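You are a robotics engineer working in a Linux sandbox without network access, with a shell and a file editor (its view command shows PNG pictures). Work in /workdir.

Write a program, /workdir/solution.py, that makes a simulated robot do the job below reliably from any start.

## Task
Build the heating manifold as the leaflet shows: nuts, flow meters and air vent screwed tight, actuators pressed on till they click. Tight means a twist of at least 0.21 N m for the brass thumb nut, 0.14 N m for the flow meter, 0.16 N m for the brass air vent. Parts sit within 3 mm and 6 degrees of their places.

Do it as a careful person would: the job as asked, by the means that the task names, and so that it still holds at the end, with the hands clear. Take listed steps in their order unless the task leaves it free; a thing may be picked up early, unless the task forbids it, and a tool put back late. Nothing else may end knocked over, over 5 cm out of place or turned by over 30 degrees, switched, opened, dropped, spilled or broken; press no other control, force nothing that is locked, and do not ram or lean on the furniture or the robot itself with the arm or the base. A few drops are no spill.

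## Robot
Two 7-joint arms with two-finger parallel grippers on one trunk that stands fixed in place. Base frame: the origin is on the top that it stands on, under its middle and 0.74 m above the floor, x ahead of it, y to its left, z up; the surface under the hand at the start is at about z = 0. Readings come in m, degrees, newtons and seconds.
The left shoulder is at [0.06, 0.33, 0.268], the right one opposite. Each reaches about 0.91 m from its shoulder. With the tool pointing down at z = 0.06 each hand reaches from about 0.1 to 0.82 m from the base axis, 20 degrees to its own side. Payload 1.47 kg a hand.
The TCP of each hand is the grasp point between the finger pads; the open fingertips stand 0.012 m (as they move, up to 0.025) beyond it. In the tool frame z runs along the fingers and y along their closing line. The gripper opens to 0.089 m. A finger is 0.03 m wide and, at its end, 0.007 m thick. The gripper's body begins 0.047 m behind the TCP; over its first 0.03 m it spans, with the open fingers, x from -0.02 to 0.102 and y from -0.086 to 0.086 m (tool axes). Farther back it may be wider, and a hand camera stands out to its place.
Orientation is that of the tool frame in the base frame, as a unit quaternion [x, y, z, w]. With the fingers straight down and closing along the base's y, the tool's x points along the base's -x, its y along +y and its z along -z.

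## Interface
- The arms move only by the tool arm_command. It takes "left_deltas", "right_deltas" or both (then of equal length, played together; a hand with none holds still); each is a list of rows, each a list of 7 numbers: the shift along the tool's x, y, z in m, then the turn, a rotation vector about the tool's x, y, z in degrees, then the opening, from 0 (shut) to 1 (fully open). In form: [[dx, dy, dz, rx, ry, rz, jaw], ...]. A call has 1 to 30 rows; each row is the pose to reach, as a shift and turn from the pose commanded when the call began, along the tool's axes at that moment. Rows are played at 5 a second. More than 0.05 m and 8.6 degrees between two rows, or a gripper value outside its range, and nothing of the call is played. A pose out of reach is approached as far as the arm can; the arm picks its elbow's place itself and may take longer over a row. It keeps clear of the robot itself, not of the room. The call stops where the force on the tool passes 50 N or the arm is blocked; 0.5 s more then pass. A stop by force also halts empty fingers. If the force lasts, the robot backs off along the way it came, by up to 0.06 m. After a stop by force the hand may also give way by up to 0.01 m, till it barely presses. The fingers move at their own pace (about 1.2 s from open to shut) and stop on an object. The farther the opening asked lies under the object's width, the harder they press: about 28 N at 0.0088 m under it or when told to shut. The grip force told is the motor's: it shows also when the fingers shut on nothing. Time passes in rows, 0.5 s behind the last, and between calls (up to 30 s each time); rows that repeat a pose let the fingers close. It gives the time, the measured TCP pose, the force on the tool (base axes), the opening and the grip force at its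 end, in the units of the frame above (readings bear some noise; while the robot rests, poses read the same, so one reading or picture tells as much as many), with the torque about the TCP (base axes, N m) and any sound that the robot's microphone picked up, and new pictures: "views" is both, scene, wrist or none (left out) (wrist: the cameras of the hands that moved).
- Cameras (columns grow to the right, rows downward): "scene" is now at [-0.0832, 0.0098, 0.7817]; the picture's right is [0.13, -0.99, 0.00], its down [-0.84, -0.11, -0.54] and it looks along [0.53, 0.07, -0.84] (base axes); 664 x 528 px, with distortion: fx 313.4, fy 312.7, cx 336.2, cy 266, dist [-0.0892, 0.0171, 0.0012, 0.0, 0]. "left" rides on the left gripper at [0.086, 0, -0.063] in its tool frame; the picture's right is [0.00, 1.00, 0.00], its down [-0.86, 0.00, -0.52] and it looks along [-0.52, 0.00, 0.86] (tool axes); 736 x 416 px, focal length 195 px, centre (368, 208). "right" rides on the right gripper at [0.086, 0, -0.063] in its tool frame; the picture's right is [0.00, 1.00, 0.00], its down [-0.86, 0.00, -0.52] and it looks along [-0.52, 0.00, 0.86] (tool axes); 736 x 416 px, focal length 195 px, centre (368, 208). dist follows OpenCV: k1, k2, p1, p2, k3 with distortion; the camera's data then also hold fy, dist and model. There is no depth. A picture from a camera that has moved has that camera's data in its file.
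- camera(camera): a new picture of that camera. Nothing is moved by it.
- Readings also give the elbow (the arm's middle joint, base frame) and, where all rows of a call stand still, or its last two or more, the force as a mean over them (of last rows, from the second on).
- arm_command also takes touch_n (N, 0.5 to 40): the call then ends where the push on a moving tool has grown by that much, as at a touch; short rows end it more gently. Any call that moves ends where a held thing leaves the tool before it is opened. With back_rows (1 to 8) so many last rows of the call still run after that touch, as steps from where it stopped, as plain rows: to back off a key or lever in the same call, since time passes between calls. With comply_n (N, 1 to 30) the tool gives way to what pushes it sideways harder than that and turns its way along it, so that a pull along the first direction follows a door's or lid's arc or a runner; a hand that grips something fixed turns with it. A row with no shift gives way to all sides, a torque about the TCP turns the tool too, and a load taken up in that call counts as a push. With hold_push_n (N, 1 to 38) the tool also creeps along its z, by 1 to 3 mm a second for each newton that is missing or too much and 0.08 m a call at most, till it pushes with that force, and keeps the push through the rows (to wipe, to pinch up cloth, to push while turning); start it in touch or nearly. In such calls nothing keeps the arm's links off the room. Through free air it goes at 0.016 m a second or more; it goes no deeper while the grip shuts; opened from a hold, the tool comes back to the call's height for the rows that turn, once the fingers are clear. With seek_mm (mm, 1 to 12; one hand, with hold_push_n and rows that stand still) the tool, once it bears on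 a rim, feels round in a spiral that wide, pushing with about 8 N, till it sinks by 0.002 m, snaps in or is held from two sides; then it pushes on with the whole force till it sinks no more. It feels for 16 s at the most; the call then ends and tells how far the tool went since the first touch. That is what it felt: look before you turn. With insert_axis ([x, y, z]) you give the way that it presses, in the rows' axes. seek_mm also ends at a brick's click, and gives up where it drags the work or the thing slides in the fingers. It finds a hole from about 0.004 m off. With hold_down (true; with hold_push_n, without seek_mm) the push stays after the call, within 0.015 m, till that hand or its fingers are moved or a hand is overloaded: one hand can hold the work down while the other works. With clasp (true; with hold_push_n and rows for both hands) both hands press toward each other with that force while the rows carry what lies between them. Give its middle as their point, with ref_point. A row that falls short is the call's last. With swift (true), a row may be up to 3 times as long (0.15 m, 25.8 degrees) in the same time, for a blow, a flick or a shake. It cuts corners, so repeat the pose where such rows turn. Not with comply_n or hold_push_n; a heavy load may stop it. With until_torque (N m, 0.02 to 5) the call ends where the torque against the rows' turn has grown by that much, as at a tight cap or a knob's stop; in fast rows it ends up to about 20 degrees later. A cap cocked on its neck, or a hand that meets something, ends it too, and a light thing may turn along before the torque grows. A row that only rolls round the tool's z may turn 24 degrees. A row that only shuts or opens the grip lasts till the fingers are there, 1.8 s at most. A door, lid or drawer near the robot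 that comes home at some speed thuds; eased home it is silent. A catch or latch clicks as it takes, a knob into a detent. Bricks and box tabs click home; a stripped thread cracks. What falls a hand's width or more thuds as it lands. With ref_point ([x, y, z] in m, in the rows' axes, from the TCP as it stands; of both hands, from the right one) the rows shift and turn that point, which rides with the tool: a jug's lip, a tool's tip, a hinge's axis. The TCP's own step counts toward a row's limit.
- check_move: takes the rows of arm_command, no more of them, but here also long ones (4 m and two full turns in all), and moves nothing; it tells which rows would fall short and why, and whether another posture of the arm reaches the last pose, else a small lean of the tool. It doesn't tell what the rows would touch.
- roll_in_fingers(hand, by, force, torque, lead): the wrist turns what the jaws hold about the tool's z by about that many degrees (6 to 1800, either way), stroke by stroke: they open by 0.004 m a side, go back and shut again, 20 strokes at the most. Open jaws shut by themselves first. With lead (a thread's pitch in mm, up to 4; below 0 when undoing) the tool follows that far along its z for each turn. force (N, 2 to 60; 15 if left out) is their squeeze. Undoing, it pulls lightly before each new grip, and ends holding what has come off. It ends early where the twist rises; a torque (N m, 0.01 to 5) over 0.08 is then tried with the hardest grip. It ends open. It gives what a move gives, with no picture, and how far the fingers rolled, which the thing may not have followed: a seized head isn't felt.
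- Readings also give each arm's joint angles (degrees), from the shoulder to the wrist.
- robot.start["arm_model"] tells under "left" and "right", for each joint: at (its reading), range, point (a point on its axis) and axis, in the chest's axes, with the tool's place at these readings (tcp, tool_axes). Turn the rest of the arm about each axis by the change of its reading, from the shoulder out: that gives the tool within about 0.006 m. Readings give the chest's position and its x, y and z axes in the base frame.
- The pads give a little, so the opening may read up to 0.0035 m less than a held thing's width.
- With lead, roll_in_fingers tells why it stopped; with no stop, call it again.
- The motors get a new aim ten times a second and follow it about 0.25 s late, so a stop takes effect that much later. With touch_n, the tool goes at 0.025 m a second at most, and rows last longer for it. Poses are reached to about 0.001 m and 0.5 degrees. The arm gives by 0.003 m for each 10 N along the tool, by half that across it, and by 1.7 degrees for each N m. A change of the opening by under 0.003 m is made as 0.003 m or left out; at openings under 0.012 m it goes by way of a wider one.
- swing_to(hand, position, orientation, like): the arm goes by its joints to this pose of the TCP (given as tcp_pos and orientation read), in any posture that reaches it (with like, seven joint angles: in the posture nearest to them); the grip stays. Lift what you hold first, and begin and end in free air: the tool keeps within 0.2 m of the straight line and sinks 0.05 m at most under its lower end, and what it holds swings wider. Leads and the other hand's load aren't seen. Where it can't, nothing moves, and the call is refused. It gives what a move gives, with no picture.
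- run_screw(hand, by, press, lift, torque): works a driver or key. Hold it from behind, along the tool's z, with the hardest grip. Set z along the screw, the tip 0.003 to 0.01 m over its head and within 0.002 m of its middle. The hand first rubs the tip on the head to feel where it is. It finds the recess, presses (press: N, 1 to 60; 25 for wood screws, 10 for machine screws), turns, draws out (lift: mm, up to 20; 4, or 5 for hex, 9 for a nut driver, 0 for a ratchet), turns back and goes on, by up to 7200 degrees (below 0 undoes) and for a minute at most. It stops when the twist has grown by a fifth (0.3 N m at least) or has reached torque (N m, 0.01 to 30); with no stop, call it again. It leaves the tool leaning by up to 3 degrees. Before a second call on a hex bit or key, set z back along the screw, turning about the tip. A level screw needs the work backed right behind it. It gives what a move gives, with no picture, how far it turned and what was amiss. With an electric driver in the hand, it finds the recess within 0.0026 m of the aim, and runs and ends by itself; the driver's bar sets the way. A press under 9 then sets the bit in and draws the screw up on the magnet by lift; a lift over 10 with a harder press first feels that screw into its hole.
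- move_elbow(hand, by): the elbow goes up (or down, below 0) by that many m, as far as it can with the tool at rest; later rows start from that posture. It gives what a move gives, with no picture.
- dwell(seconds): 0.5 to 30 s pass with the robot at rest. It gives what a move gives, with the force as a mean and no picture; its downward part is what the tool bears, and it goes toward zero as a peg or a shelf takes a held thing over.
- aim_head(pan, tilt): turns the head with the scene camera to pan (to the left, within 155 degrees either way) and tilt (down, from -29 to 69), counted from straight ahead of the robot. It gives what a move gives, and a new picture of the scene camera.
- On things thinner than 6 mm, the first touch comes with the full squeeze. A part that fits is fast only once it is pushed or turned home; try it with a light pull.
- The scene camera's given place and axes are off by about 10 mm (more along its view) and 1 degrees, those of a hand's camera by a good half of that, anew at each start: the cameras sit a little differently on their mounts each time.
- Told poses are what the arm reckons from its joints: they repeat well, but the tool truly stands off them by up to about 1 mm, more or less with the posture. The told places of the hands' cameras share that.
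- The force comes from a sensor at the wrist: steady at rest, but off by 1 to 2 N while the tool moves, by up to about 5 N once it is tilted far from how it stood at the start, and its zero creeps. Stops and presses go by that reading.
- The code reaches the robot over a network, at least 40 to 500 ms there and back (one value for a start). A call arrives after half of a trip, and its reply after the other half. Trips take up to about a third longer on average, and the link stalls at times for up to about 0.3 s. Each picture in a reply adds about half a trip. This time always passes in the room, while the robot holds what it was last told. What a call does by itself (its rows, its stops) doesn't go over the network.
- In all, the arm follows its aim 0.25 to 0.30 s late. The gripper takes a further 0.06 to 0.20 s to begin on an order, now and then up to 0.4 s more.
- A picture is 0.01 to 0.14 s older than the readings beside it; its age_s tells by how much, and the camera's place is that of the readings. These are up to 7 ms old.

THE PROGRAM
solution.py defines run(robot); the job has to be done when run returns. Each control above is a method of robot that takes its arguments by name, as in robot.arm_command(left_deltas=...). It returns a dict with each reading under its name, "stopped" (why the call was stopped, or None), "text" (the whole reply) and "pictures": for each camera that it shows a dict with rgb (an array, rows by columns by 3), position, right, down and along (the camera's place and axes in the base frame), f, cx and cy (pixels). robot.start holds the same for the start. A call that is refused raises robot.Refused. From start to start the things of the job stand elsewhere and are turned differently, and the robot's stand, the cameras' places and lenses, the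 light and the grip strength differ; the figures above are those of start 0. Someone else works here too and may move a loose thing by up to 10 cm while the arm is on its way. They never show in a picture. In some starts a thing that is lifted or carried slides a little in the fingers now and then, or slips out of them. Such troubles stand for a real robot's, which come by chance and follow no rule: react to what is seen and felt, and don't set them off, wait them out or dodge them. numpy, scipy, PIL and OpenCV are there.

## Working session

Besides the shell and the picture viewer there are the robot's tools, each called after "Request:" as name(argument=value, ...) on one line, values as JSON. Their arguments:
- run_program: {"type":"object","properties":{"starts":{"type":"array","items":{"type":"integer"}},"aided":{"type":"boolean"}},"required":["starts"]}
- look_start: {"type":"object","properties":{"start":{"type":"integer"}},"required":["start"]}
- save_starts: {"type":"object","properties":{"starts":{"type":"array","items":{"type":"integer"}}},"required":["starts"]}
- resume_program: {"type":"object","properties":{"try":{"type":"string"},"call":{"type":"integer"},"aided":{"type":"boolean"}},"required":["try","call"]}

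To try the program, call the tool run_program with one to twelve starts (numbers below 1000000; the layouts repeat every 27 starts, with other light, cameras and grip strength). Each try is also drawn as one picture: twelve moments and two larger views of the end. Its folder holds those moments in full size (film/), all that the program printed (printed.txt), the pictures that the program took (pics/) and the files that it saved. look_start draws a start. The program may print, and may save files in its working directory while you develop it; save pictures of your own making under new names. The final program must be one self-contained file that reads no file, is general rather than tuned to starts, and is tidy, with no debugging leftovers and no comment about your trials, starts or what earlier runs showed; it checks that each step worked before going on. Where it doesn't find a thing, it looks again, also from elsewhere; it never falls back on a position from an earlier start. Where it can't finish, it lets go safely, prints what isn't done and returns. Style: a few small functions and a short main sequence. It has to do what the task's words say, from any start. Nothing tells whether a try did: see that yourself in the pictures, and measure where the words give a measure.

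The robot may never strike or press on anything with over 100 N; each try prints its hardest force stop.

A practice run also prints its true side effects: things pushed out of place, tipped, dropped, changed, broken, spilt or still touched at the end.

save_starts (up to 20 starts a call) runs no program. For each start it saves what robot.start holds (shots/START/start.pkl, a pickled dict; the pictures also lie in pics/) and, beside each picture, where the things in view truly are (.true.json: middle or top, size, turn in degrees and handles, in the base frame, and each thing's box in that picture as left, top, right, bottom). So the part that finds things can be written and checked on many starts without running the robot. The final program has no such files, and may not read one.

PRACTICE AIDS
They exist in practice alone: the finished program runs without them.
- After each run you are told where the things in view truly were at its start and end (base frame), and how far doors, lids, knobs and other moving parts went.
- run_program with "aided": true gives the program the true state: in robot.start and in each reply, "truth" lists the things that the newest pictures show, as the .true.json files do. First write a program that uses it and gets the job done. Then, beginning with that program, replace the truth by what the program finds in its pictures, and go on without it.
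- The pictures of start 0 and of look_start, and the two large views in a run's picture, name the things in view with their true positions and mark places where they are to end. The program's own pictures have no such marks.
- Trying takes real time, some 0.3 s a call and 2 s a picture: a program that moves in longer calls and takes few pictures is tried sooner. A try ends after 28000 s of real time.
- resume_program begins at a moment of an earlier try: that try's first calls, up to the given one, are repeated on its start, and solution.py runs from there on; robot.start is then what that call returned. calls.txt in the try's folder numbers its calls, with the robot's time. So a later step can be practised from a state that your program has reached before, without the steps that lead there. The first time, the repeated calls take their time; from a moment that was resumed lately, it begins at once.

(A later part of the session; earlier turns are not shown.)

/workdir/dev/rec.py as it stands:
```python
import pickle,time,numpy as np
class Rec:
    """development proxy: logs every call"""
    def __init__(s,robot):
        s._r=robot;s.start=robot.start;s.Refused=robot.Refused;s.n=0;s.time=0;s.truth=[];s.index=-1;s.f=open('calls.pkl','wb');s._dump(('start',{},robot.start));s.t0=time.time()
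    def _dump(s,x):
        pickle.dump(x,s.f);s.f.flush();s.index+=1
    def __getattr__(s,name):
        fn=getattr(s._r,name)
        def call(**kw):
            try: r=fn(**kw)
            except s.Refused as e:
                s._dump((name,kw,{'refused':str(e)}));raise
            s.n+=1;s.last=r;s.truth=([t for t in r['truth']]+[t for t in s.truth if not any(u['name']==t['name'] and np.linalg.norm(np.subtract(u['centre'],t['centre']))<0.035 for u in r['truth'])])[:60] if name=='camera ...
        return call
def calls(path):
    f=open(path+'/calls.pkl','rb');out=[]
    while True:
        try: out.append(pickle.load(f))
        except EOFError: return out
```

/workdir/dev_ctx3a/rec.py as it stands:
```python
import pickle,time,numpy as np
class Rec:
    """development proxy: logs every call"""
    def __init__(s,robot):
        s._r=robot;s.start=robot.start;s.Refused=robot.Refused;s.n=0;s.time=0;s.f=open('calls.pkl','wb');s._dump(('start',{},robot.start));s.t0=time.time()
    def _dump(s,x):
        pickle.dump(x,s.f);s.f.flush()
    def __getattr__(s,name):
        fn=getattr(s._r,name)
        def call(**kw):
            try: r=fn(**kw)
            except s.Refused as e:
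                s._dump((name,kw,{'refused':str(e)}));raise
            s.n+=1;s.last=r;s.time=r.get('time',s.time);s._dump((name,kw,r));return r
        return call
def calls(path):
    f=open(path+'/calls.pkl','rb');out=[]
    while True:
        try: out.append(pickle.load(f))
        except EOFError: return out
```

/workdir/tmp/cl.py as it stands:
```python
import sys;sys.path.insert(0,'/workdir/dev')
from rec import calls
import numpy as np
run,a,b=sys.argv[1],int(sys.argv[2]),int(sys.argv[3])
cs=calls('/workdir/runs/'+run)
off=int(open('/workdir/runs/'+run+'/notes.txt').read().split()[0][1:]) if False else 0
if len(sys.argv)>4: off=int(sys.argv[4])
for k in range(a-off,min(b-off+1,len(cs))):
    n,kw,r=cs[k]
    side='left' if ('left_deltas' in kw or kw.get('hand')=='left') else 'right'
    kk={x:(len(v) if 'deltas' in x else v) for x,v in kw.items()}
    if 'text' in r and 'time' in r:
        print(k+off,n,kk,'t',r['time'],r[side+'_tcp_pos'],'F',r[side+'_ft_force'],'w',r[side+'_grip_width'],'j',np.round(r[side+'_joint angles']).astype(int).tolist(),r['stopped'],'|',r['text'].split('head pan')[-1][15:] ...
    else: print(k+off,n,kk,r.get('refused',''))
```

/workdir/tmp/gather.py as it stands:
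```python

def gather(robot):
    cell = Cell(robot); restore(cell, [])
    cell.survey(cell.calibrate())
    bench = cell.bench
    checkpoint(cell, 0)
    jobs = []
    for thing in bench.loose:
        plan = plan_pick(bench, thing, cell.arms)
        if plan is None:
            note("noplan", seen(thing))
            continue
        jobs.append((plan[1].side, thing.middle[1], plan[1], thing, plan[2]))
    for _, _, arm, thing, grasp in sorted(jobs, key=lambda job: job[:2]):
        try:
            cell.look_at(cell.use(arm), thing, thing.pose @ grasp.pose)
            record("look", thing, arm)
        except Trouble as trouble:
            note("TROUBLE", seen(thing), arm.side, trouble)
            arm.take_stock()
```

Request:
run_program(starts=[108,109,110,111,112,113,114,115,116,117,118,119], aided=true)

```text
start 108: the program ran to its end; ended at 295 s after 128 calls; force stops 0; side effects: none; picture: runs/019_start108/film.png
truly, at the start (base frame, m): red flow bar middle [0.485, 0.441, 0.047], turned 11.0 degrees; blue return bar middle [0.286, 0.373, 0.047], turned 90.0 degrees; clamp strap middle [0.199, 0.256, 0.012], turned -159.0 degrees; clamp strap middle [0.245, -0.055, 0.014], turned 65.0 degrees; red lock collar middle [0.194, -0.279, 0.011], turned -122.0 degrees; red lock collar middle [0.417, -0.375, 0.016], turned 8.0 degrees; red lock collar middle [0.534, -0.372, 0.016], turned -156.0 degrees; red thermometer middle [0.358, -0.29, 0.025], turned -60.0 degrees; blue thermometer middle [0.313, -0.394, 0.012], turned 174.0 degrees; brass thumb nut middle [0.195, 0.089, 0.009], turned -163.0 degrees; brass thumb nut middle [0.209, -0.198, 0.016], turned -128.0 degrees; flow meter middle [0.531, -0.31, 0.02],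 turned -157.0 degrees; flow meter middle [0.365, -0.143, 0.02], turned -143.0 degrees; flow meter middle [0.464, -0.362, 0.02], turned 99.0 degrees; white actuator middle [0.334, -0.208, 0.03], turned 87.0 degrees; white actuator middle [0.462, -0.174, 0.03], turned 46.0 degrees
truly, at the end (base frame, m): red flow bar middle [0.485, 0.441, 0.047], turned 11.0 degrees; blue return bar middle [0.286, 0.373, 0.047], turned 90.0 degrees; clamp strap middle [0.199, 0.256, 0.012], turned -159.0 degrees; clamp strap middle [0.245, -0.055, 0.014], turned 65.0 degrees; red lock collar middle [0.194, -0.279, 0.011], turned -122.0 degrees; red lock collar middle [0.417, -0.375, 0.016], turned 8.0 degrees; red thermometer middle [0.358, -0.29, 0.025], turned -60.0 degrees; blue thermometer middle [0.313, -0.394, 0.012], turned 174.0 degrees; brass thumb nut middle [0.195, 0.089, 0.009], turned -163.0 degrees; brass thumb nut middle [0.209, -0.198, 0.016], turned -128.0 degrees; flow meter middle [0.365, -0.143, 0.02], turned -143.0 degrees; brass air vent middle [0.248, -0.394, 0.02], turned -60.0 degrees; white actuator middle [0.334, -0.208, 0.03], turned 87.0 degrees; white actuator middle [0.573, -0.211, 0.03], turned 17.0 degrees; manifold bracket plate middle [0.408, 0.05, 0.057], turned -90.0 degrees; green kitting board middle [0.473, 0.05, 0.018], turned -90.0 degrees

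start 109: the program ran to its end; ended at 273 s after 129 calls; force stops 0; side effects: none; picture: runs/019_start109/film.png
truly, at the start (base frame, m): red flow bar middle [0.374, 0.365, 0.048], turned 155.0 degrees; blue return bar middle [0.408, 0.245, 0.051], turned 0.0 degrees; clamp strap middle [0.195, 0.103, 0.012], turned -170.0 degrees; clamp strap middle [0.265, -0.184, 0.014], turned -90.0 degrees; red lock collar middle [0.313, -0.443, 0.011], turned 134.0 degrees; red lock collar middle [0.379, -0.376, 0.016], turned 160.0 degrees; red lock collar middle [0.534, -0.424, 0.016], turned 122.0 degrees; red thermometer middle [0.535, -0.296, 0.025], turned 135.0 degrees; blue thermometer middle [0.303, -0.239, 0.025], turned 89.0 degrees; brass thumb nut middle [0.285, 0.095, 0.016], turned -160.0 degrees; brass thumb nut middle [0.389, -0.215, 0.016], turned 57.0 degrees; flow meter middle [0.52, -0.358, 0.02], turned 4.0 degrees; flow meter middle [0.217, -0.084, 0.018], turned -139.0 degrees; flow meter middle [0.244, -0.5, 0.011], turned 95.0 degrees; brass air vent middle [0.556, -0.366, 0.024], turned -142.0 degrees; white actuator middle [0.19, -0.248, 0.025], turned -153.0 degrees
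truly, at the end (base frame, m): red flow bar middle [0.374, 0.365, 0.048], turned 155.0 degrees; blue return bar middle [0.408, 0.245, 0.051], turned 0.0 degrees; clamp strap middle [0.195, 0.103, 0.012], turned -170.0 degrees; clamp strap middle [0.265, -0.184, 0.014], turned -90.0 degrees; red lock collar middle [0.313, -0.443, 0.011], turned 134.0 degrees; red lock collar middle [0.379, -0.376, 0.016], turned 160.0 degrees; red lock collar middle [0.534, -0.424, 0.016], turned 122.0 degrees; red thermometer middle [0.535, -0.296, 0.025], turned 135.0 degrees; blue thermometer middle [0.303, -0.239, 0.025], turned 89.0 degrees; brass thumb nut middle [0.285, 0.095, 0.016], turned -160.0 degrees; brass thumb nut middle [0.389, -0.215, 0.016], turned 57.0 degrees; flow meter middle [0.52, -0.358, 0.02], turned 4.0 degrees; flow meter middle [0.217, -0.084, 0.018], turned -139.0 degrees; flow meter middle [0.244, -0.5, 0.011], turned 95.0 degrees; brass air vent middle [0.556, -0.366, 0.024], turned -142.0 degrees; white actuator middle [0.19, -0.248, 0.025], turned -153.0 degrees

start 110: the program ran to its end; ended at 290 s after 124 calls; force stops 0; side effects: none; picture: runs/019_start110/film.png
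truly, at the start (base frame, m): red flow bar middle [0.426, 0.287, 0.051], turned -177.0 degrees; blue return bar middle [0.232, 0.181, 0.047], turned -160.0 degrees; clamp strap middle [0.219, 0.046, 0.013], turned 128.0 degrees; clamp strap middle [0.196, -0.147, 0.012], turned 93.0 degrees; red lock collar middle [0.391, -0.409, 0.016], turned 98.0 degrees; red lock collar middle [0.192, -0.309, 0.007], turned 33.0 degrees; red lock collar middle [0.23, -0.478, 0.016], turned 104.0 degrees; red thermometer middle [0.511, -0.474, 0.025], turned 20.0 degrees; blue thermometer middle [0.282, -0.392, 0.025], turned 159.0 degrees; brass thumb nut middle [0.238, -0.064, 0.016], turned -30.0 degrees; brass thumb nut middle [0.271, -0.292, 0.016], turned 83.0 degrees; flow meter middle [0.223, -0.206, 0.02], turned -164.0 degrees; flow meter middle [0.414, -0.513, 0.011], turned 139.0 degrees; flow meter middle [0.447, -0.486, 0.016], turned 4.0 degrees; brass air vent middle [0.536, -0.335, 0.024], turned -131.0 degrees; white actuator middle [0.446, -0.279, 0.03], turned 15.0 degrees
truly, at the end (base frame, m): red flow bar middle [0.426, 0.287, 0.051], turned -177.0 degrees; blue return bar middle [0.232, 0.181, 0.047], turned -160.0 degrees; clamp strap middle [0.219, 0.046, 0.013], turned 128.0 degrees; clamp strap middle [0.196, -0.147, 0.012], turned 93.0 degrees; red lock collar middle [0.391, -0.409, 0.016], turned 98.0 degrees; red lock collar middle [0.192, -0.309, 0.007], turned 33.0 degrees; red lock collar middle [0.23, -0.478, 0.016], turned 104.0 degrees; blue thermometer middle [0.282, -0.392, 0.025], turned 159.0 degrees; brass thumb nut middle [0.238, -0.064, 0.016], turned -30.0 degrees; brass thumb nut middle [0.271, -0.292, 0.016], turned 83.0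 degrees; flow meter middle [0.223, -0.206, 0.02], turned -164.0 degrees; white actuator middle [0.446, -0.279, 0.03], turned 15.0 degrees; white actuator middle [0.403, -0.343, 0.035], turned -90.0 degrees; white actuator middle [0.593, -0.387, 0.03], turned 13.0 degrees; manifold bracket plate middle [0.408, -0.05, 0.057], turned -90.0 degrees; green kitting board middle [0.473, -0.05, 0.018], turned -90.0 degrees

start 111: the program ran to its end; ended at 252 s after 119 calls; force stops 0; side effects: none; picture: runs/019_start111/film.png
truly, at the start (base frame, m): red flow bar middle [0.421, 0.463, 0.047], turned -40.0 degrees; blue return bar middle [0.259, 0.222, 0.03], turned 167.0 degrees; clamp strap middle [0.218, 0.133, 0.017], turned 0.0 degrees; clamp strap middle [0.159, 0.089, 0.014], turned 168.0 degrees; red lock collar middle [0.169, -0.339, 0.016], turned 171.0 degrees; red lock collar middle [0.481, -0.264, 0.016], turned 36.0 degrees; red lock collar middle [0.528, -0.206, 0.016], turned 38.0 degrees; red thermometer middle [0.346, -0.176, 0.025], turned -86.0 degrees; blue thermometer middle [0.502, -0.334, 0.025], turned -39.0 degrees; brass thumb nut middle [0.231, 0.351, 0.016], turned 91.0 degrees; brass thumb nut middle [0.227, -0.302, 0.016], turned 98.0 degrees; flow meter middle [0.226, -0.012, 0.02], turned -140.0 degrees; flow meter middle [0.29, -0.187, 0.02], turned 115.0 degrees; flow meter middle [0.341, -0.296, 0.02], turned 128.0 degrees; brass air vent middle [0.035, -0.094, 0.016], turned 173.0 degrees; white actuator middle [0.413, -0.138, 0.03], turned 123.0 degrees
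truly, at the end (base frame, m): red flow bar middle [0.421, 0.463, 0.047], turned -40.0 degrees; blue return bar middle [0.259, 0.222, 0.03], turned 167.0 degrees; clamp strap middle [0.218, 0.133, 0.017], turned 0.0 degrees; clamp strap middle [0.159, 0.089, 0.014], turned 168.0 degrees; red lock collar middle [0.169, -0.339, 0.016], turned 171.0 degrees; red thermometer middle [0.346, -0.176, 0.025], turned -86.0 degrees; brass thumb nut middle [0.231, 0.351, 0.016], turned 91.0 degrees; brass thumb nut middle [0.227, -0.302, 0.016], turned 98.0 degrees; flow meter middle [0.226, -0.012, 0.02], turned -140.0 degrees; flow meter middle [0.29, -0.187, 0.02], turned 115.0 degrees; flow meter middle [0.341, -0.296, 0.02], turned 128.0 degrees; brass air vent middle [0.035, -0.094, 0.016], turned 173.0 degrees; white actuator middle [0.413, -0.138, 0.03], turned 123.0 degrees; white actuator middle [0.409, -0.278, 0.03], turned -99.0 degrees; white actuator middle [0.406, -0.426, 0.026], turned -103.0 degrees; manifold bracket plate middle [0.358, 0.05, 0.057], turned -90.0 degrees

start 112: the program ran to its end; ended at 273 s after 124 calls; force stops 0; side effects: none; picture: runs/019_start112/film.png
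truly, at the start (base frame, m): red flow bar middle [0.358, 0.335, 0.051], turned 0.0 degrees; blue return bar middle [0.358, 0.245, 0.051], turned 0.0 degrees; clamp strap middle [0.147, -0.021, 0.012], turned 150.0 degrees; clamp strap middle [0.169, 0.118, 0.012], turned 87.0 degrees; red lock collar middle [0.429, -0.193, 0.016], turned 116.0 degrees; red lock collar middle [0.235, -0.081, 0.016], turned -62.0 degrees; red lock collar middle [0.16, -0.285, 0.016], turned -57.0 degrees; red thermometer middle [0.491, -0.424, 0.025], turned 60.0 degrees; blue thermometer middle [0.151, -0.221, 0.016], turned 77.0 degrees; brass thumb nut middle [0.215, 0.158, 0.016], turned 81.0 degrees; brass thumb nut middle [0.228, -0.135, 0.016], turned 96.0 degrees; flow meter middle [0.356, -0.218, 0.02], turned -24.0 degrees; flow meter middle [0.499, -0.271, 0.02], turned -29.0 degrees; flow meter middle [0.456, -0.308, 0.02], turned -13.0 degrees; brass air vent middle [0.311, -0.289, 0.024], turned -78.0 degrees; white actuator middle [0.527, -0.336, 0.03], turned 83.0 degrees
truly, at the end (base frame, m): red flow bar middle [0.358, 0.335, 0.051], turned 0.0 degrees; blue return bar middle [0.358, 0.245, 0.051], turned 0.0 degrees; clamp strap middle [0.147, -0.021, 0.012], turned 150.0 degrees; clamp strap middle [0.169, 0.118, 0.012], turned 87.0 degrees; red lock collar middle [0.429, -0.193, 0.016], turned 116.0 degrees; red lock collar middle [0.235, -0.081, 0.016], turned -62.0 degrees; red lock collar middle [0.16, -0.285, 0.016], turned -57.0 degrees; red thermometer middle [0.491, -0.424, 0.025], turned 60.0 degrees; blue thermometer middle [0.151, -0.221, 0.016], turned 77.0 degrees; brass thumb nut middle [0.215, 0.158, 0.016], turned 81.0 degrees; brass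 thumb nut middle [0.228, -0.135, 0.016], turned 96.0 degrees; flow meter middle [0.356, -0.218, 0.02], turned -24.0 degrees; flow meter middle [0.499, -0.271, 0.02], turned -29.0 degrees; flow meter middle [0.456, -0.308, 0.02], turned -13.0 degrees; brass air vent middle [0.311, -0.289, 0.024], turned -78.0 degrees; white actuator middle [0.527, -0.336, 0.03], turned 83.0 degrees

start 113: the program ran to its end; ended at 222 s after 90 calls; force stops 0; side effects: none; picture: runs/019_start113/film.png
truly, at the start (base frame, m): red flow bar middle [0.385, 0.506, 0.022], turned -162.0 degrees; blue return bar middle [0.408, 0.295, 0.051], turned 0.0 degrees; clamp strap middle [0.247, 0.194, 0.014], turned -54.0 degrees; clamp strap middle [0.273, -0.096, 0.017], turned 169.0 degrees; red lock collar middle [0.42, -0.377, 0.016], turned 92.0 degrees; red lock collar middle [0.201, -0.287, 0.013], turned -157.0 degrees; red lock collar middle [0.398, -0.298, 0.016], turned 151.0 degrees; red thermometer middle [0.503, -0.268, 0.025], turned 163.0 degrees; blue thermometer middle [0.351, -0.394, 0.012], turned 42.0 degrees; brass thumb nut middle [0.201, 0.101, 0.012], turned -100.0 degrees; brass thumb nut middle [0.211, -0.105, 0.016], turned 111.0 degrees; flow meter middle [0.349, -0.281, 0.02], turned -118.0 degrees; flow meter middle [0.218, -0.364, 0.019], turned -94.0 degrees; flow meter middle [0.283, -0.389, 0.016], turned -104.0 degrees; brass air vent middle [0.48, -0.199, 0.025], turned -59.0 degrees; white actuator middle [0.368, -0.168, 0.03], turned 40.0 degrees
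truly, at the end (base frame, m): red flow bar middle [0.385, 0.506, 0.022], turned -162.0 degrees; blue return bar middle [0.408, 0.295, 0.051], turned 0.0 degrees; clamp strap middle [0.247, 0.194, 0.014], turned -54.0 degrees; clamp strap middle [0.273, -0.096, 0.017], turned 169.0 degrees; red lock collar middle [0.42, -0.377, 0.016], turned 92.0 degrees; red lock collar middle [0.201, -0.287, 0.013], turned -157.0 degrees; red lock collar middle [0.398, -0.298, 0.016], turned 151.0 degrees; red thermometer middle [0.503, -0.268, 0.025], turned 163.0 degrees; blue thermometer middle [0.351, -0.394, 0.012], turned 42.0 degrees; brass thumb nut middle [0.201, 0.101, 0.012], turned -100.0 degrees; brass thumb nut middle [0.211, -0.105, 0.016], turned 111.0 degrees; flow meter middle [0.349, -0.281, 0.02], turned -118.0 degrees; flow meter middle [0.218, -0.364, 0.019], turned -94.0 degrees; flow meter middle [0.283, -0.389, 0.016], turned -104.0 degrees; brass air vent middle [0.48, -0.199, 0.025], turned -59.0 degrees; white actuator middle [0.368, -0.168, 0.03], turned 40.0 degrees

start 114: the program ran to its end; ended at 252 s after 118 calls; force stops 0; side effects: none; picture: runs/019_start114/film.png
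truly, at the start (base frame, m): red flow bar middle [0.408, 0.285, 0.051], turned 0.0 degrees; blue return bar middle [0.24, 0.221, 0.047], turned -175.0 degrees; clamp strap middle [0.221, -0.04, 0.012], turned 91.0 degrees; clamp strap middle [0.268, -0.135, 0.017], turned 0.0 degrees; red lock collar middle [0.3, -0.263, 0.016], turned 104.0 degrees; red lock collar middle [0.444, -0.241, 0.016], turned -63.0 degrees; red lock collar middle [0.22, -0.479, 0.016], turned -150.0 degrees; red thermometer middle [0.453, -0.376, 0.027], turned -24.0 degrees; blue thermometer middle [0.336, -0.457, 0.025], turned -177.0 degrees; brass thumb nut middle [0.427, 0.149, 0.016], turned 172.0 degrees; brass thumb nut middle [0.252, -0.285, 0.016], turned 77.0 degrees; flow meter middle [0.245, -0.379, 0.02], turned 96.0 degrees; flow meter middle [0.128, -0.122, 0.011], turned 147.0 degrees; flow meter middle [0.308, -0.35, 0.02], turned -98.0 degrees; brass air vent middle [0.407, -0.309, 0.025], turned -173.0 degrees; white actuator middle [0.55, -0.425, 0.03], turned 138.0 degrees
truly, at the end (base frame, m): red flow bar middle [0.408, 0.285, 0.051], turned 0.0 degrees; blue return bar middle [0.24, 0.221, 0.047], turned -175.0 degrees; clamp strap middle [0.221, -0.04, 0.012], turned 91.0 degrees; clamp strap middle [0.268, -0.135, 0.017], turned 0.0 degrees; red lock collar middle [0.3, -0.263, 0.016], turned 104.0 degrees; red lock collar middle [0.444, -0.241, 0.016], turned -63.0 degrees; blue thermometer middle [0.336, -0.457, 0.025], turned -177.0 degrees; brass thumb nut middle [0.427, 0.149, 0.016], turned 172.0 degrees; brass thumb nut middle [0.252, -0.285, 0.016], turned 77.0 degrees; flow meter middle [0.245, -0.379, 0.02], turned 96.0 degrees; flow meter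 middle [0.128, -0.122, 0.011], turned 147.0 degrees; flow meter middle [0.308, -0.35, 0.02], turned -98.0 degrees; brass air vent middle [0.407, -0.309, 0.025], turned -173.0 degrees; white actuator middle [0.547, -0.364, 0.03], turned -123.0 degrees; white actuator middle [0.395, -0.389, 0.03], turned 146.0 degrees; manifold bracket plate middle [0.408, -0.05, 0.057], turned -90.0 degrees

start 115: the program ran to its end; ended at 320 s after 130 calls; force stops 0; side effects: none; picture: runs/019_start115/film.png
truly, at the start (base frame, m): red flow bar middle [0.433, 0.456, 0.047], turned -14.0 degrees; blue return bar middle [0.408, 0.295, 0.051], turned 0.0 degrees; clamp strap middle [0.245, 0.163, 0.017], turned 25.0 degrees; clamp strap middle [0.268, -0.035, 0.017], turned 0.0 degrees; red lock collar middle [0.462, -0.393, 0.011], turned -73.0 degrees; red lock collar middle [0.379, -0.228, 0.016], turned -40.0 degrees; red lock collar middle [0.208, -0.396, 0.007], turned -155.0 degrees; red thermometer middle [0.571, -0.231, 0.025], turned 139.0 degrees; blue thermometer middle [0.217, -0.088, 0.025], turned -110.0 degrees; brass thumb nut middle [0.221, 0.331, 0.016], turned 143.0 degrees; brass thumb nut middle [0.313, -0.371, 0.016], turned 80.0 degrees; flow meter middle [0.157, -0.064, 0.011], turned -27.0 degrees; flow meter middle [0.217, -0.299, 0.018], turned 113.0 degrees; flow meter middle [0.494, -0.165, 0.02], turned -109.0 degrees; brass air vent middle [0.544, -0.362, 0.025], turned -40.0 degrees; white actuator middle [0.4, -0.142, 0.03], turned 179.0 degrees
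truly, at the end (base frame, m): red flow bar middle [0.433, 0.456, 0.047], turned -14.0 degrees; blue return bar middle [0.408, 0.295, 0.051], turned 0.0 degrees; clamp strap middle [0.245, 0.163, 0.017], turned 25.0 degrees; clamp strap middle [0.268, -0.035, 0.017], turned 0.0 degrees; red lock collar middle [0.379, -0.228, 0.016], turned -40.0 degrees; red lock collar middle [0.208, -0.396, 0.007], turned -155.0 degrees; red thermometer middle [0.571, -0.231, 0.025], turned 139.0 degrees; blue thermometer middle [0.217, -0.088, 0.025], turned -110.0 degrees; brass thumb nut middle [0.221, 0.331, 0.016], turned 143.0 degrees; brass thumb nut middle [0.313, -0.371, 0.016], turned 80.0 degrees; flow meter middle [0.157, -0.064, 0.011], turned -27.0 degrees; flow meter middle [0.217, -0.299, 0.018], turned 113.0 degrees; flow meter middle [0.494, -0.165, 0.02], turned -109.0 degrees; white actuator middle [0.4, -0.142, 0.03], turned 179.0 degrees; white actuator middle [0.239, -0.16, 0.03], turned -145.0 degrees; white actuator middle [0.368, -0.371, 0.03], turned -163.0 degrees

start 116: the program ran to its end; ended at 282 s after 122 calls; force stops 0; side effects: none; picture: runs/019_start116/film.png
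truly, at the start (base frame, m): red flow bar middle [0.363, 0.425, 0.048], turned -32.0 degrees; blue return bar middle [0.408, 0.295, 0.051], turned 0.0 degrees; clamp strap middle [0.4, 0.248, 0.017], turned -85.0 degrees; clamp strap middle [0.218, 0.076, 0.012], turned -57.0 degrees; red lock collar middle [0.215, -0.261, 0.016], turned -139.0 degrees; red lock collar middle [0.212, -0.199, 0.016], turned 90.0 degrees; red lock collar middle [0.508, -0.37, 0.016], turned 169.0 degrees; red thermometer middle [0.267, -0.173, 0.025], turned -13.0 degrees; blue thermometer middle [0.531, -0.313, 0.025], turned -108.0 degrees; brass thumb nut middle [0.196, 0.268, 0.009], turned 10.0 degrees; brass thumb nut middle [0.436, -0.15, 0.016], turned 108.0 degrees; flow meter middle [0.233, -0.1, 0.02], turned -65.0 degrees; flow meter middle [0.198, -0.38, 0.016], turned -154.0 degrees; flow meter middle [0.396, -0.336, 0.02], turned -29.0 degrees; brass air vent middle [0.321, -0.143, 0.024], turned -73.0 degrees; white actuator middle [0.304, -0.33, 0.03], turned -151.0 degrees
truly, at the end (base frame, m): red flow bar middle [0.363, 0.425, 0.048], turned -32.0 degrees; blue return bar middle [0.408, 0.295, 0.051], turned 0.0 degrees; clamp strap middle [0.4, 0.248, 0.017], turned -85.0 degrees; clamp strap middle [0.218, 0.076, 0.012], turned -57.0 degrees; red lock collar middle [0.215, -0.261, 0.016], turned -139.0 degrees; red lock collar middle [0.212, -0.199, 0.016], turned 90.0 degrees; red lock collar middle [0.508, -0.37, 0.016], turned 169.0 degrees; red thermometer middle [0.267, -0.173, 0.025], turned -13.0 degrees; blue thermometer middle [0.531, -0.313, 0.025], turned -108.0 degrees; brass thumb nut middle [0.196, 0.268, 0.009], turned 10.0 degrees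; brass thumb nut middle [0.436, -0.15, 0.016], turned 108.0 degrees; flow meter middle [0.233, -0.1, 0.02], turned -65.0 degrees; flow meter middle [0.198, -0.38, 0.016], turned -154.0 degrees; flow meter middle [0.396, -0.336, 0.02], turned -29.0 degrees; brass air vent middle [0.321, -0.143, 0.024], turned -73.0 degrees; white actuator middle [0.304, -0.33, 0.03], turned -151.0 degrees

start 117: the program ran to its end; ended at 242 s after 116 calls; force stops 0; side effects: none; picture: runs/019_start117/film.png
truly, at the start (base frame, m): red flow bar middle [0.42, 0.417, 0.051], turned -179.0 degrees; blue return bar middle [0.408, 0.345, 0.051], turned 0.0 degrees; clamp strap middle [0.213, 0.189, 0.012], turned -43.0 degrees; clamp strap middle [0.205, -0.123, 0.012], turned -95.0 degrees; red lock collar middle [0.305, -0.118, 0.016], turned 158.0 degrees; red lock collar middle [0.514, -0.185, 0.016], turned 157.0 degrees; red lock collar middle [0.203, -0.229, 0.014], turned -168.0 degrees; red thermometer middle [0.301, -0.334, 0.016], turned -43.0 degrees; blue thermometer middle [0.49, -0.317, 0.025], turned 91.0 degrees; brass thumb nut middle [0.42, 0.492, 0.016], turned 150.0 degrees; brass thumb nut middle [0.464, -0.153, 0.016], turned 87.0 degrees; flow meter middle [0.461, -0.206, 0.02], turned 47.0 degrees; flow meter middle [0.217, -0.039, 0.018], turned 67.0 degrees; flow meter middle [0.348, -0.266, 0.02], turned -155.0 degrees; brass air vent middle [0.121, 0.058, 0.016], turned 5.0 degrees; white actuator middle [0.412, -0.202, 0.03], turned -54.0 degrees
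truly, at the end (base frame, m): red flow bar middle [0.42, 0.417, 0.051], turned -179.0 degrees; blue return bar middle [0.408, 0.345, 0.051], turned 0.0 degrees; clamp strap middle [0.213, 0.189, 0.012], turned -43.0 degrees; clamp strap middle [0.205, -0.123, 0.012], turned -95.0 degrees; red lock collar middle [0.305, -0.118, 0.016], turned 158.0 degrees; red lock collar middle [0.203, -0.229, 0.014], turned -168.0 degrees; red thermometer middle [0.301, -0.334, 0.016], turned -43.0 degrees; blue thermometer middle [0.49, -0.317, 0.025], turned 91.0 degrees; brass thumb nut middle [0.42, 0.492, 0.016], turned 150.0 degrees; brass thumb nut middle [0.464, -0.153, 0.016], turned 87.0 degrees; flow meter middle [0.461, -0.206, 0.02], turned 47.0 degrees; flow meter middle [0.217, -0.039, 0.018], turned 67.0 degrees; flow meter middle [0.348, -0.266, 0.02], turned -155.0 degrees; brass air vent middle [0.121, 0.058, 0.016], turned 5.0 degrees; white actuator middle [0.412, -0.202, 0.03], turned -54.0 degrees; white actuator middle [0.3, -0.211, 0.03], turned -2.0 degrees

start 118: the program ran to its end; ended at 266 s after 125 calls; force stops 0; side effects: none; picture: runs/019_start118/film.png
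truly, at the start (base frame, m): red flow bar middle [0.434, 0.428, 0.048], turned 22.0 degrees; blue return bar middle [0.408, 0.295, 0.051], turned 0.0 degrees; clamp strap middle [0.21, 0.157, 0.013], turned -17.0 degrees; clamp strap middle [0.243, -0.036, 0.014], turned -52.0 degrees; red lock collar middle [0.201, 0.054, 0.013], turned 79.0 degrees; red lock collar middle [0.216, -0.275, 0.016], turned -176.0 degrees; red lock collar middle [0.327, -0.133, 0.016], turned -74.0 degrees; red thermometer middle [0.53, -0.298, 0.025], turned 20.0 degrees; blue thermometer middle [0.34, -0.298, 0.025], turned 12.0 degrees; brass thumb nut middle [0.198, 0.298, 0.009], turned 132.0 degrees; brass thumb nut middle [0.226, -0.129, 0.016], turned -173.0 degrees; flow meter middle [0.329, -0.379, 0.017], turned -113.0 degrees; flow meter middle [0.389, -0.377, 0.017], turned -84.0 degrees; flow meter middle [0.481, -0.281, 0.02], turned -60.0 degrees; brass air vent middle [0.277, 0.085, 0.024], turned -92.0 degrees; white actuator middle [0.268, -0.206, 0.03], turned -162.0 degrees
truly, at the end (base frame, m): red flow bar middle [0.434, 0.428, 0.048], turned 22.0 degrees; blue return bar middle [0.408, 0.295, 0.051], turned 0.0 degrees; clamp strap middle [0.21, 0.157, 0.013], turned -17.0 degrees; clamp strap middle [0.243, -0.036, 0.014], turned -52.0 degrees; red lock collar middle [0.201, 0.054, 0.013], turned 79.0 degrees; red lock collar middle [0.216, -0.275, 0.016], turned -176.0 degrees; red lock collar middle [0.327, -0.133, 0.016], turned -74.0 degrees; red thermometer middle [0.53, -0.298, 0.025], turned 20.0 degrees; blue thermometer middle [0.34, -0.298, 0.025], turned 12.0 degrees; brass thumb nut middle [0.198, 0.298, 0.009], turned 132.0 degrees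; brass thumb nut middle [0.226, -0.129, 0.016], turned -173.0 degrees; flow meter middle [0.329, -0.379, 0.017], turned -113.0 degrees; flow meter middle [0.389, -0.377, 0.017], turned -84.0 degrees; flow meter middle [0.481, -0.281, 0.02], turned -60.0 degrees; brass air vent middle [0.277, 0.085, 0.024], turned -92.0 degrees; white actuator middle [0.268, -0.206, 0.03], turned -162.0 degrees

start 119: the program ran to its end; ended at 278 s after 129 calls; force stops 0; side effects: none; picture: runs/019_start119/film.png
truly, at the start (base frame, m): red flow bar middle [0.384, 0.354, 0.05], turned 22.0 degrees; blue return bar middle [0.358, 0.245, 0.051], turned 0.0 degrees; clamp strap middle [0.146, 0.186, 0.012], turned -20.0 degrees; clamp strap middle [0.205, -0.103, 0.017], turned -43.0 degrees; red lock collar middle [0.424, -0.212, 0.016], turned -70.0 degrees; red lock collar middle [0.348, -0.209, 0.016], turned -1.0 degrees; red lock collar middle [0.357, -0.349, 0.016], turned 93.0 degrees; blue thermometer middle [0.39, -0.444, 0.016], turned 88.0 degrees; brass thumb nut middle [0.433, 0.195, 0.016], turned 175.0 degrees; brass thumb nut middle [0.174, -0.201, 0.016], turned 99.0 degrees; flow meter middle [0.167, 0.052, 0.02], turned 138.0 degrees; flow meter middle [0.248, -0.346, 0.02], turned -173.0 degrees; flow meter middle [0.345, -0.441, 0.016], turned -102.0 degrees; brass air vent middle [0.372, -0.267, 0.025], turned 51.0 degrees; white actuator middle [0.495, -0.365, 0.03], turned 73.0 degrees; white actuator middle [0.509, -0.233, 0.03], turned 119.0 degrees
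truly, at the end (base frame, m): red flow bar middle [0.384, 0.354, 0.05], turned 22.0 degrees; blue return bar middle [0.358, 0.245, 0.051], turned 0.0 degrees; clamp strap middle [0.146, 0.186, 0.012], turned -20.0 degrees; clamp strap middle [0.205, -0.103, 0.017], turned -43.0 degrees; red lock collar middle [0.424, -0.212, 0.016], turned -70.0 degrees; red lock collar middle [0.348, -0.209, 0.016], turned -1.0 degrees; red lock collar middle [0.357, -0.349, 0.016], turned 93.0 degrees; red thermometer middle [0.162, -0.445, 0.016], turned 81.0 degrees; blue thermometer middle [0.39, -0.444, 0.016], turned 88.0 degrees; brass thumb nut middle [0.433, 0.195, 0.016], turned 175.0 degrees; brass thumb nut middle [0.174, -0.201, 0.016], turned 99.0 degrees; flow meter middle [0.167, 0.052, 0.02], turned 138.0 degrees; flow meter middle [0.248, -0.346, 0.02], turned -173.0 degrees; flow meter middle [0.345, -0.441, 0.016], turned -102.0 degrees; brass air vent middle [0.372, -0.267, 0.025], turned 51.0 degrees; white actuator middle [0.495, -0.365, 0.03], turned 73.0 degrees
```

```bash
cd /workdir
for s in runs/019_*; do echo $s $(tail -1 $s/notes.txt) $(grep -c noplan $s/notes.txt) $(grep -h 'TROUBLE\|EXC' $s/notes.txt | cut -c1-150); done
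```

```text
runs/019_start108 [128 294s] end real 558 cpu 44 1
runs/019_start109 [129 273s] end real 466 cpu 41 1
runs/019_start110 [124 290s] end real 502 cpu 41 1
runs/019_start111 [119 252s] end real 483 cpu 44 2
runs/019_start112 [124 272s] end real 536 cpu 43 1
runs/019_start113 [90 222s] end real 431 cpu 45 1 [59 178s] TROUBLE blue bar(408,295,50|1){0.1,0.2,1.0|-1} left the left arm was held up: it fell short [61 182s] TROUBLE red bar(385,506,21|95){0.0,-0.1,0.5|1} left the left arm was held up: it fell short [63 184s] TROUBLE actuator(502,-426,28|2) right the left arm was held up: it fell short [65 187s] TROUBLE blue thermometer(351,-394,11|53){0.2,-0.1,1.1|1} right the left arm was held up: it fell short [67 190s] TROUBLE meter(283,-388,16|109){0.3,-0.7,0.0|-1} right the left arm was held up: it fell short [69 193s] TROUBLE collar(420,-377,16|0){0.5,-0.2,0.4|0} right the left arm was held up: it fell short [71 196s] TROUBLE actuator(568,-343,30|90) right the left arm was held up: it fell short [73 198s] TROUBLE collar(397,-298,16|0){0.7,-0.0,0.3|0} right the left arm was held up: it fell short [75 201s] TROUBLE meter(349,-281,20|97){-0.1,0.5,0.5|0} right the left arm was held up: it fell short [77 204s] TROUBLE red thermometer(502,-268,24|0){0.5,0.2,0.8|0} right the left arm was held up: it fell short [79 207s] TROUBLE vent(480,-199,24|90){0.0,-0.0,0.9|0} right the left arm was held up: it fell short [81 209s] TROUBLE actuator(367,-168,30|90){0.9,0.1,0.5|0} right the left arm was held up: it fell short [83 212s] TROUBLE nut(212,-105,16|0){-0.7,-0.3,0.1|0} right the left arm was held up: it fell short [85 215s] TROUBLE strap(273,-96,16|0){0.1,0.3,0.8|0} right the left arm was held up: it fell short [87 218s] TROUBLE nut(201,101,10|45){-0.2,-0.4,1.9|1} right the left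 arm was held up: it fell short [89 220s] TROUBLE strap(247,194,13|3){0.3,-0.5,1.2|0} right the left arm was held up: it fell short
runs/019_start114 [118 252s] end real 499 cpu 45 1 [50 123s] TROUBLE nut(252,-285,15|6){-0.0,-0.1,0.6|-6} left out of the left arm's reach
runs/019_start115 [130 319s] end real 547 cpu 43 1
runs/019_start116 [122 282s] end real 526 cpu 44 2
runs/019_start117 [116 242s] end real 503 cpu 44 2
runs/019_start118 [125 265s] end real 521 cpu 45 1 [54 133s] TROUBLE collar(216,-276,15|0){0.1,1.4,0.6|0} left out of the left arm's reach
runs/019_start119 [129 278s] end real 528 cpu 45 1
```

```bash
cd /workdir; python3 tmp/cl.py 019_start113 54 62 | cut -c1-520
```

```text
54 camera {'camera': 'left'} 
55 arm_command {'left_deltas': 2} t 172.8 [0.2903, -0.3025, 0.1204] F [-0.2, 0.1, 0.1] w 0.0888 j [42, 60, 55, 63, -47, 78, 9] None | 9.7]
56 swing_to {'hand': 'left', 'position': [0.23681183174203088, -0.3303434247454114, 0.11002127318214432], 'like': [70.97332775465019, 54.96076081472346, -1.4485109219942722, 54.152982543140375, 16.316898055463145, 74.75756027748125, -16.237846291611127], 'orientation': [0.7512090594247789, -0.6472256233052288, -0.08614610753008016, 0.09676150956197865]} t 175.0 [0.2368, -0.3305, 0.11] F [0.2, 1.0, 0.0] w 0.0888 j [70, 55, 0, 54, 15, 75, -16] None | 9.7]
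57 arm_command {'left_deltas': 2} t 176.2 [0.237, -0.3302, 0.1097] F [-0.1, 1.1, 0.0] w 0.0888 j [70, 55, 0, 54, 15, 74, -16] None | 9.7]
58 camera {'camera': 'left'} 
59 arm_command {'left_deltas': 6} t 178.4 [0.2846, -0.3296, 0.1551] F [0.1, 0.5, -0.4] w 0.0888 j [66, 69, 1, 21, 13, 94, -14] None | 9.7]
60 dwell {'seconds': 1.0} t 180.1 [0.1603, -0.5502, 0.2995] F [0.2, 0.0, 0.3] w 0.0888 j [-50, -49, -10, 144, -8, 85, -56] None | 9.7]
61 arm_command {'left_deltas': 3} t 181.6 [0.2911, -0.3272, 0.1539] F [0.2, 1.3, -0.2] w 0.0888 j [65, 69, 1, 21, 13, 94, -15] None | 9.7]
62 dwell {'seconds': 1.0} t 183.3 [0.1601, -0.5503, 0.2995] F [0.2, 0.1, 0.3] w 0.0888 j [-50, -49, -10, 144, -8, 85, -56] None | 9.7]
```

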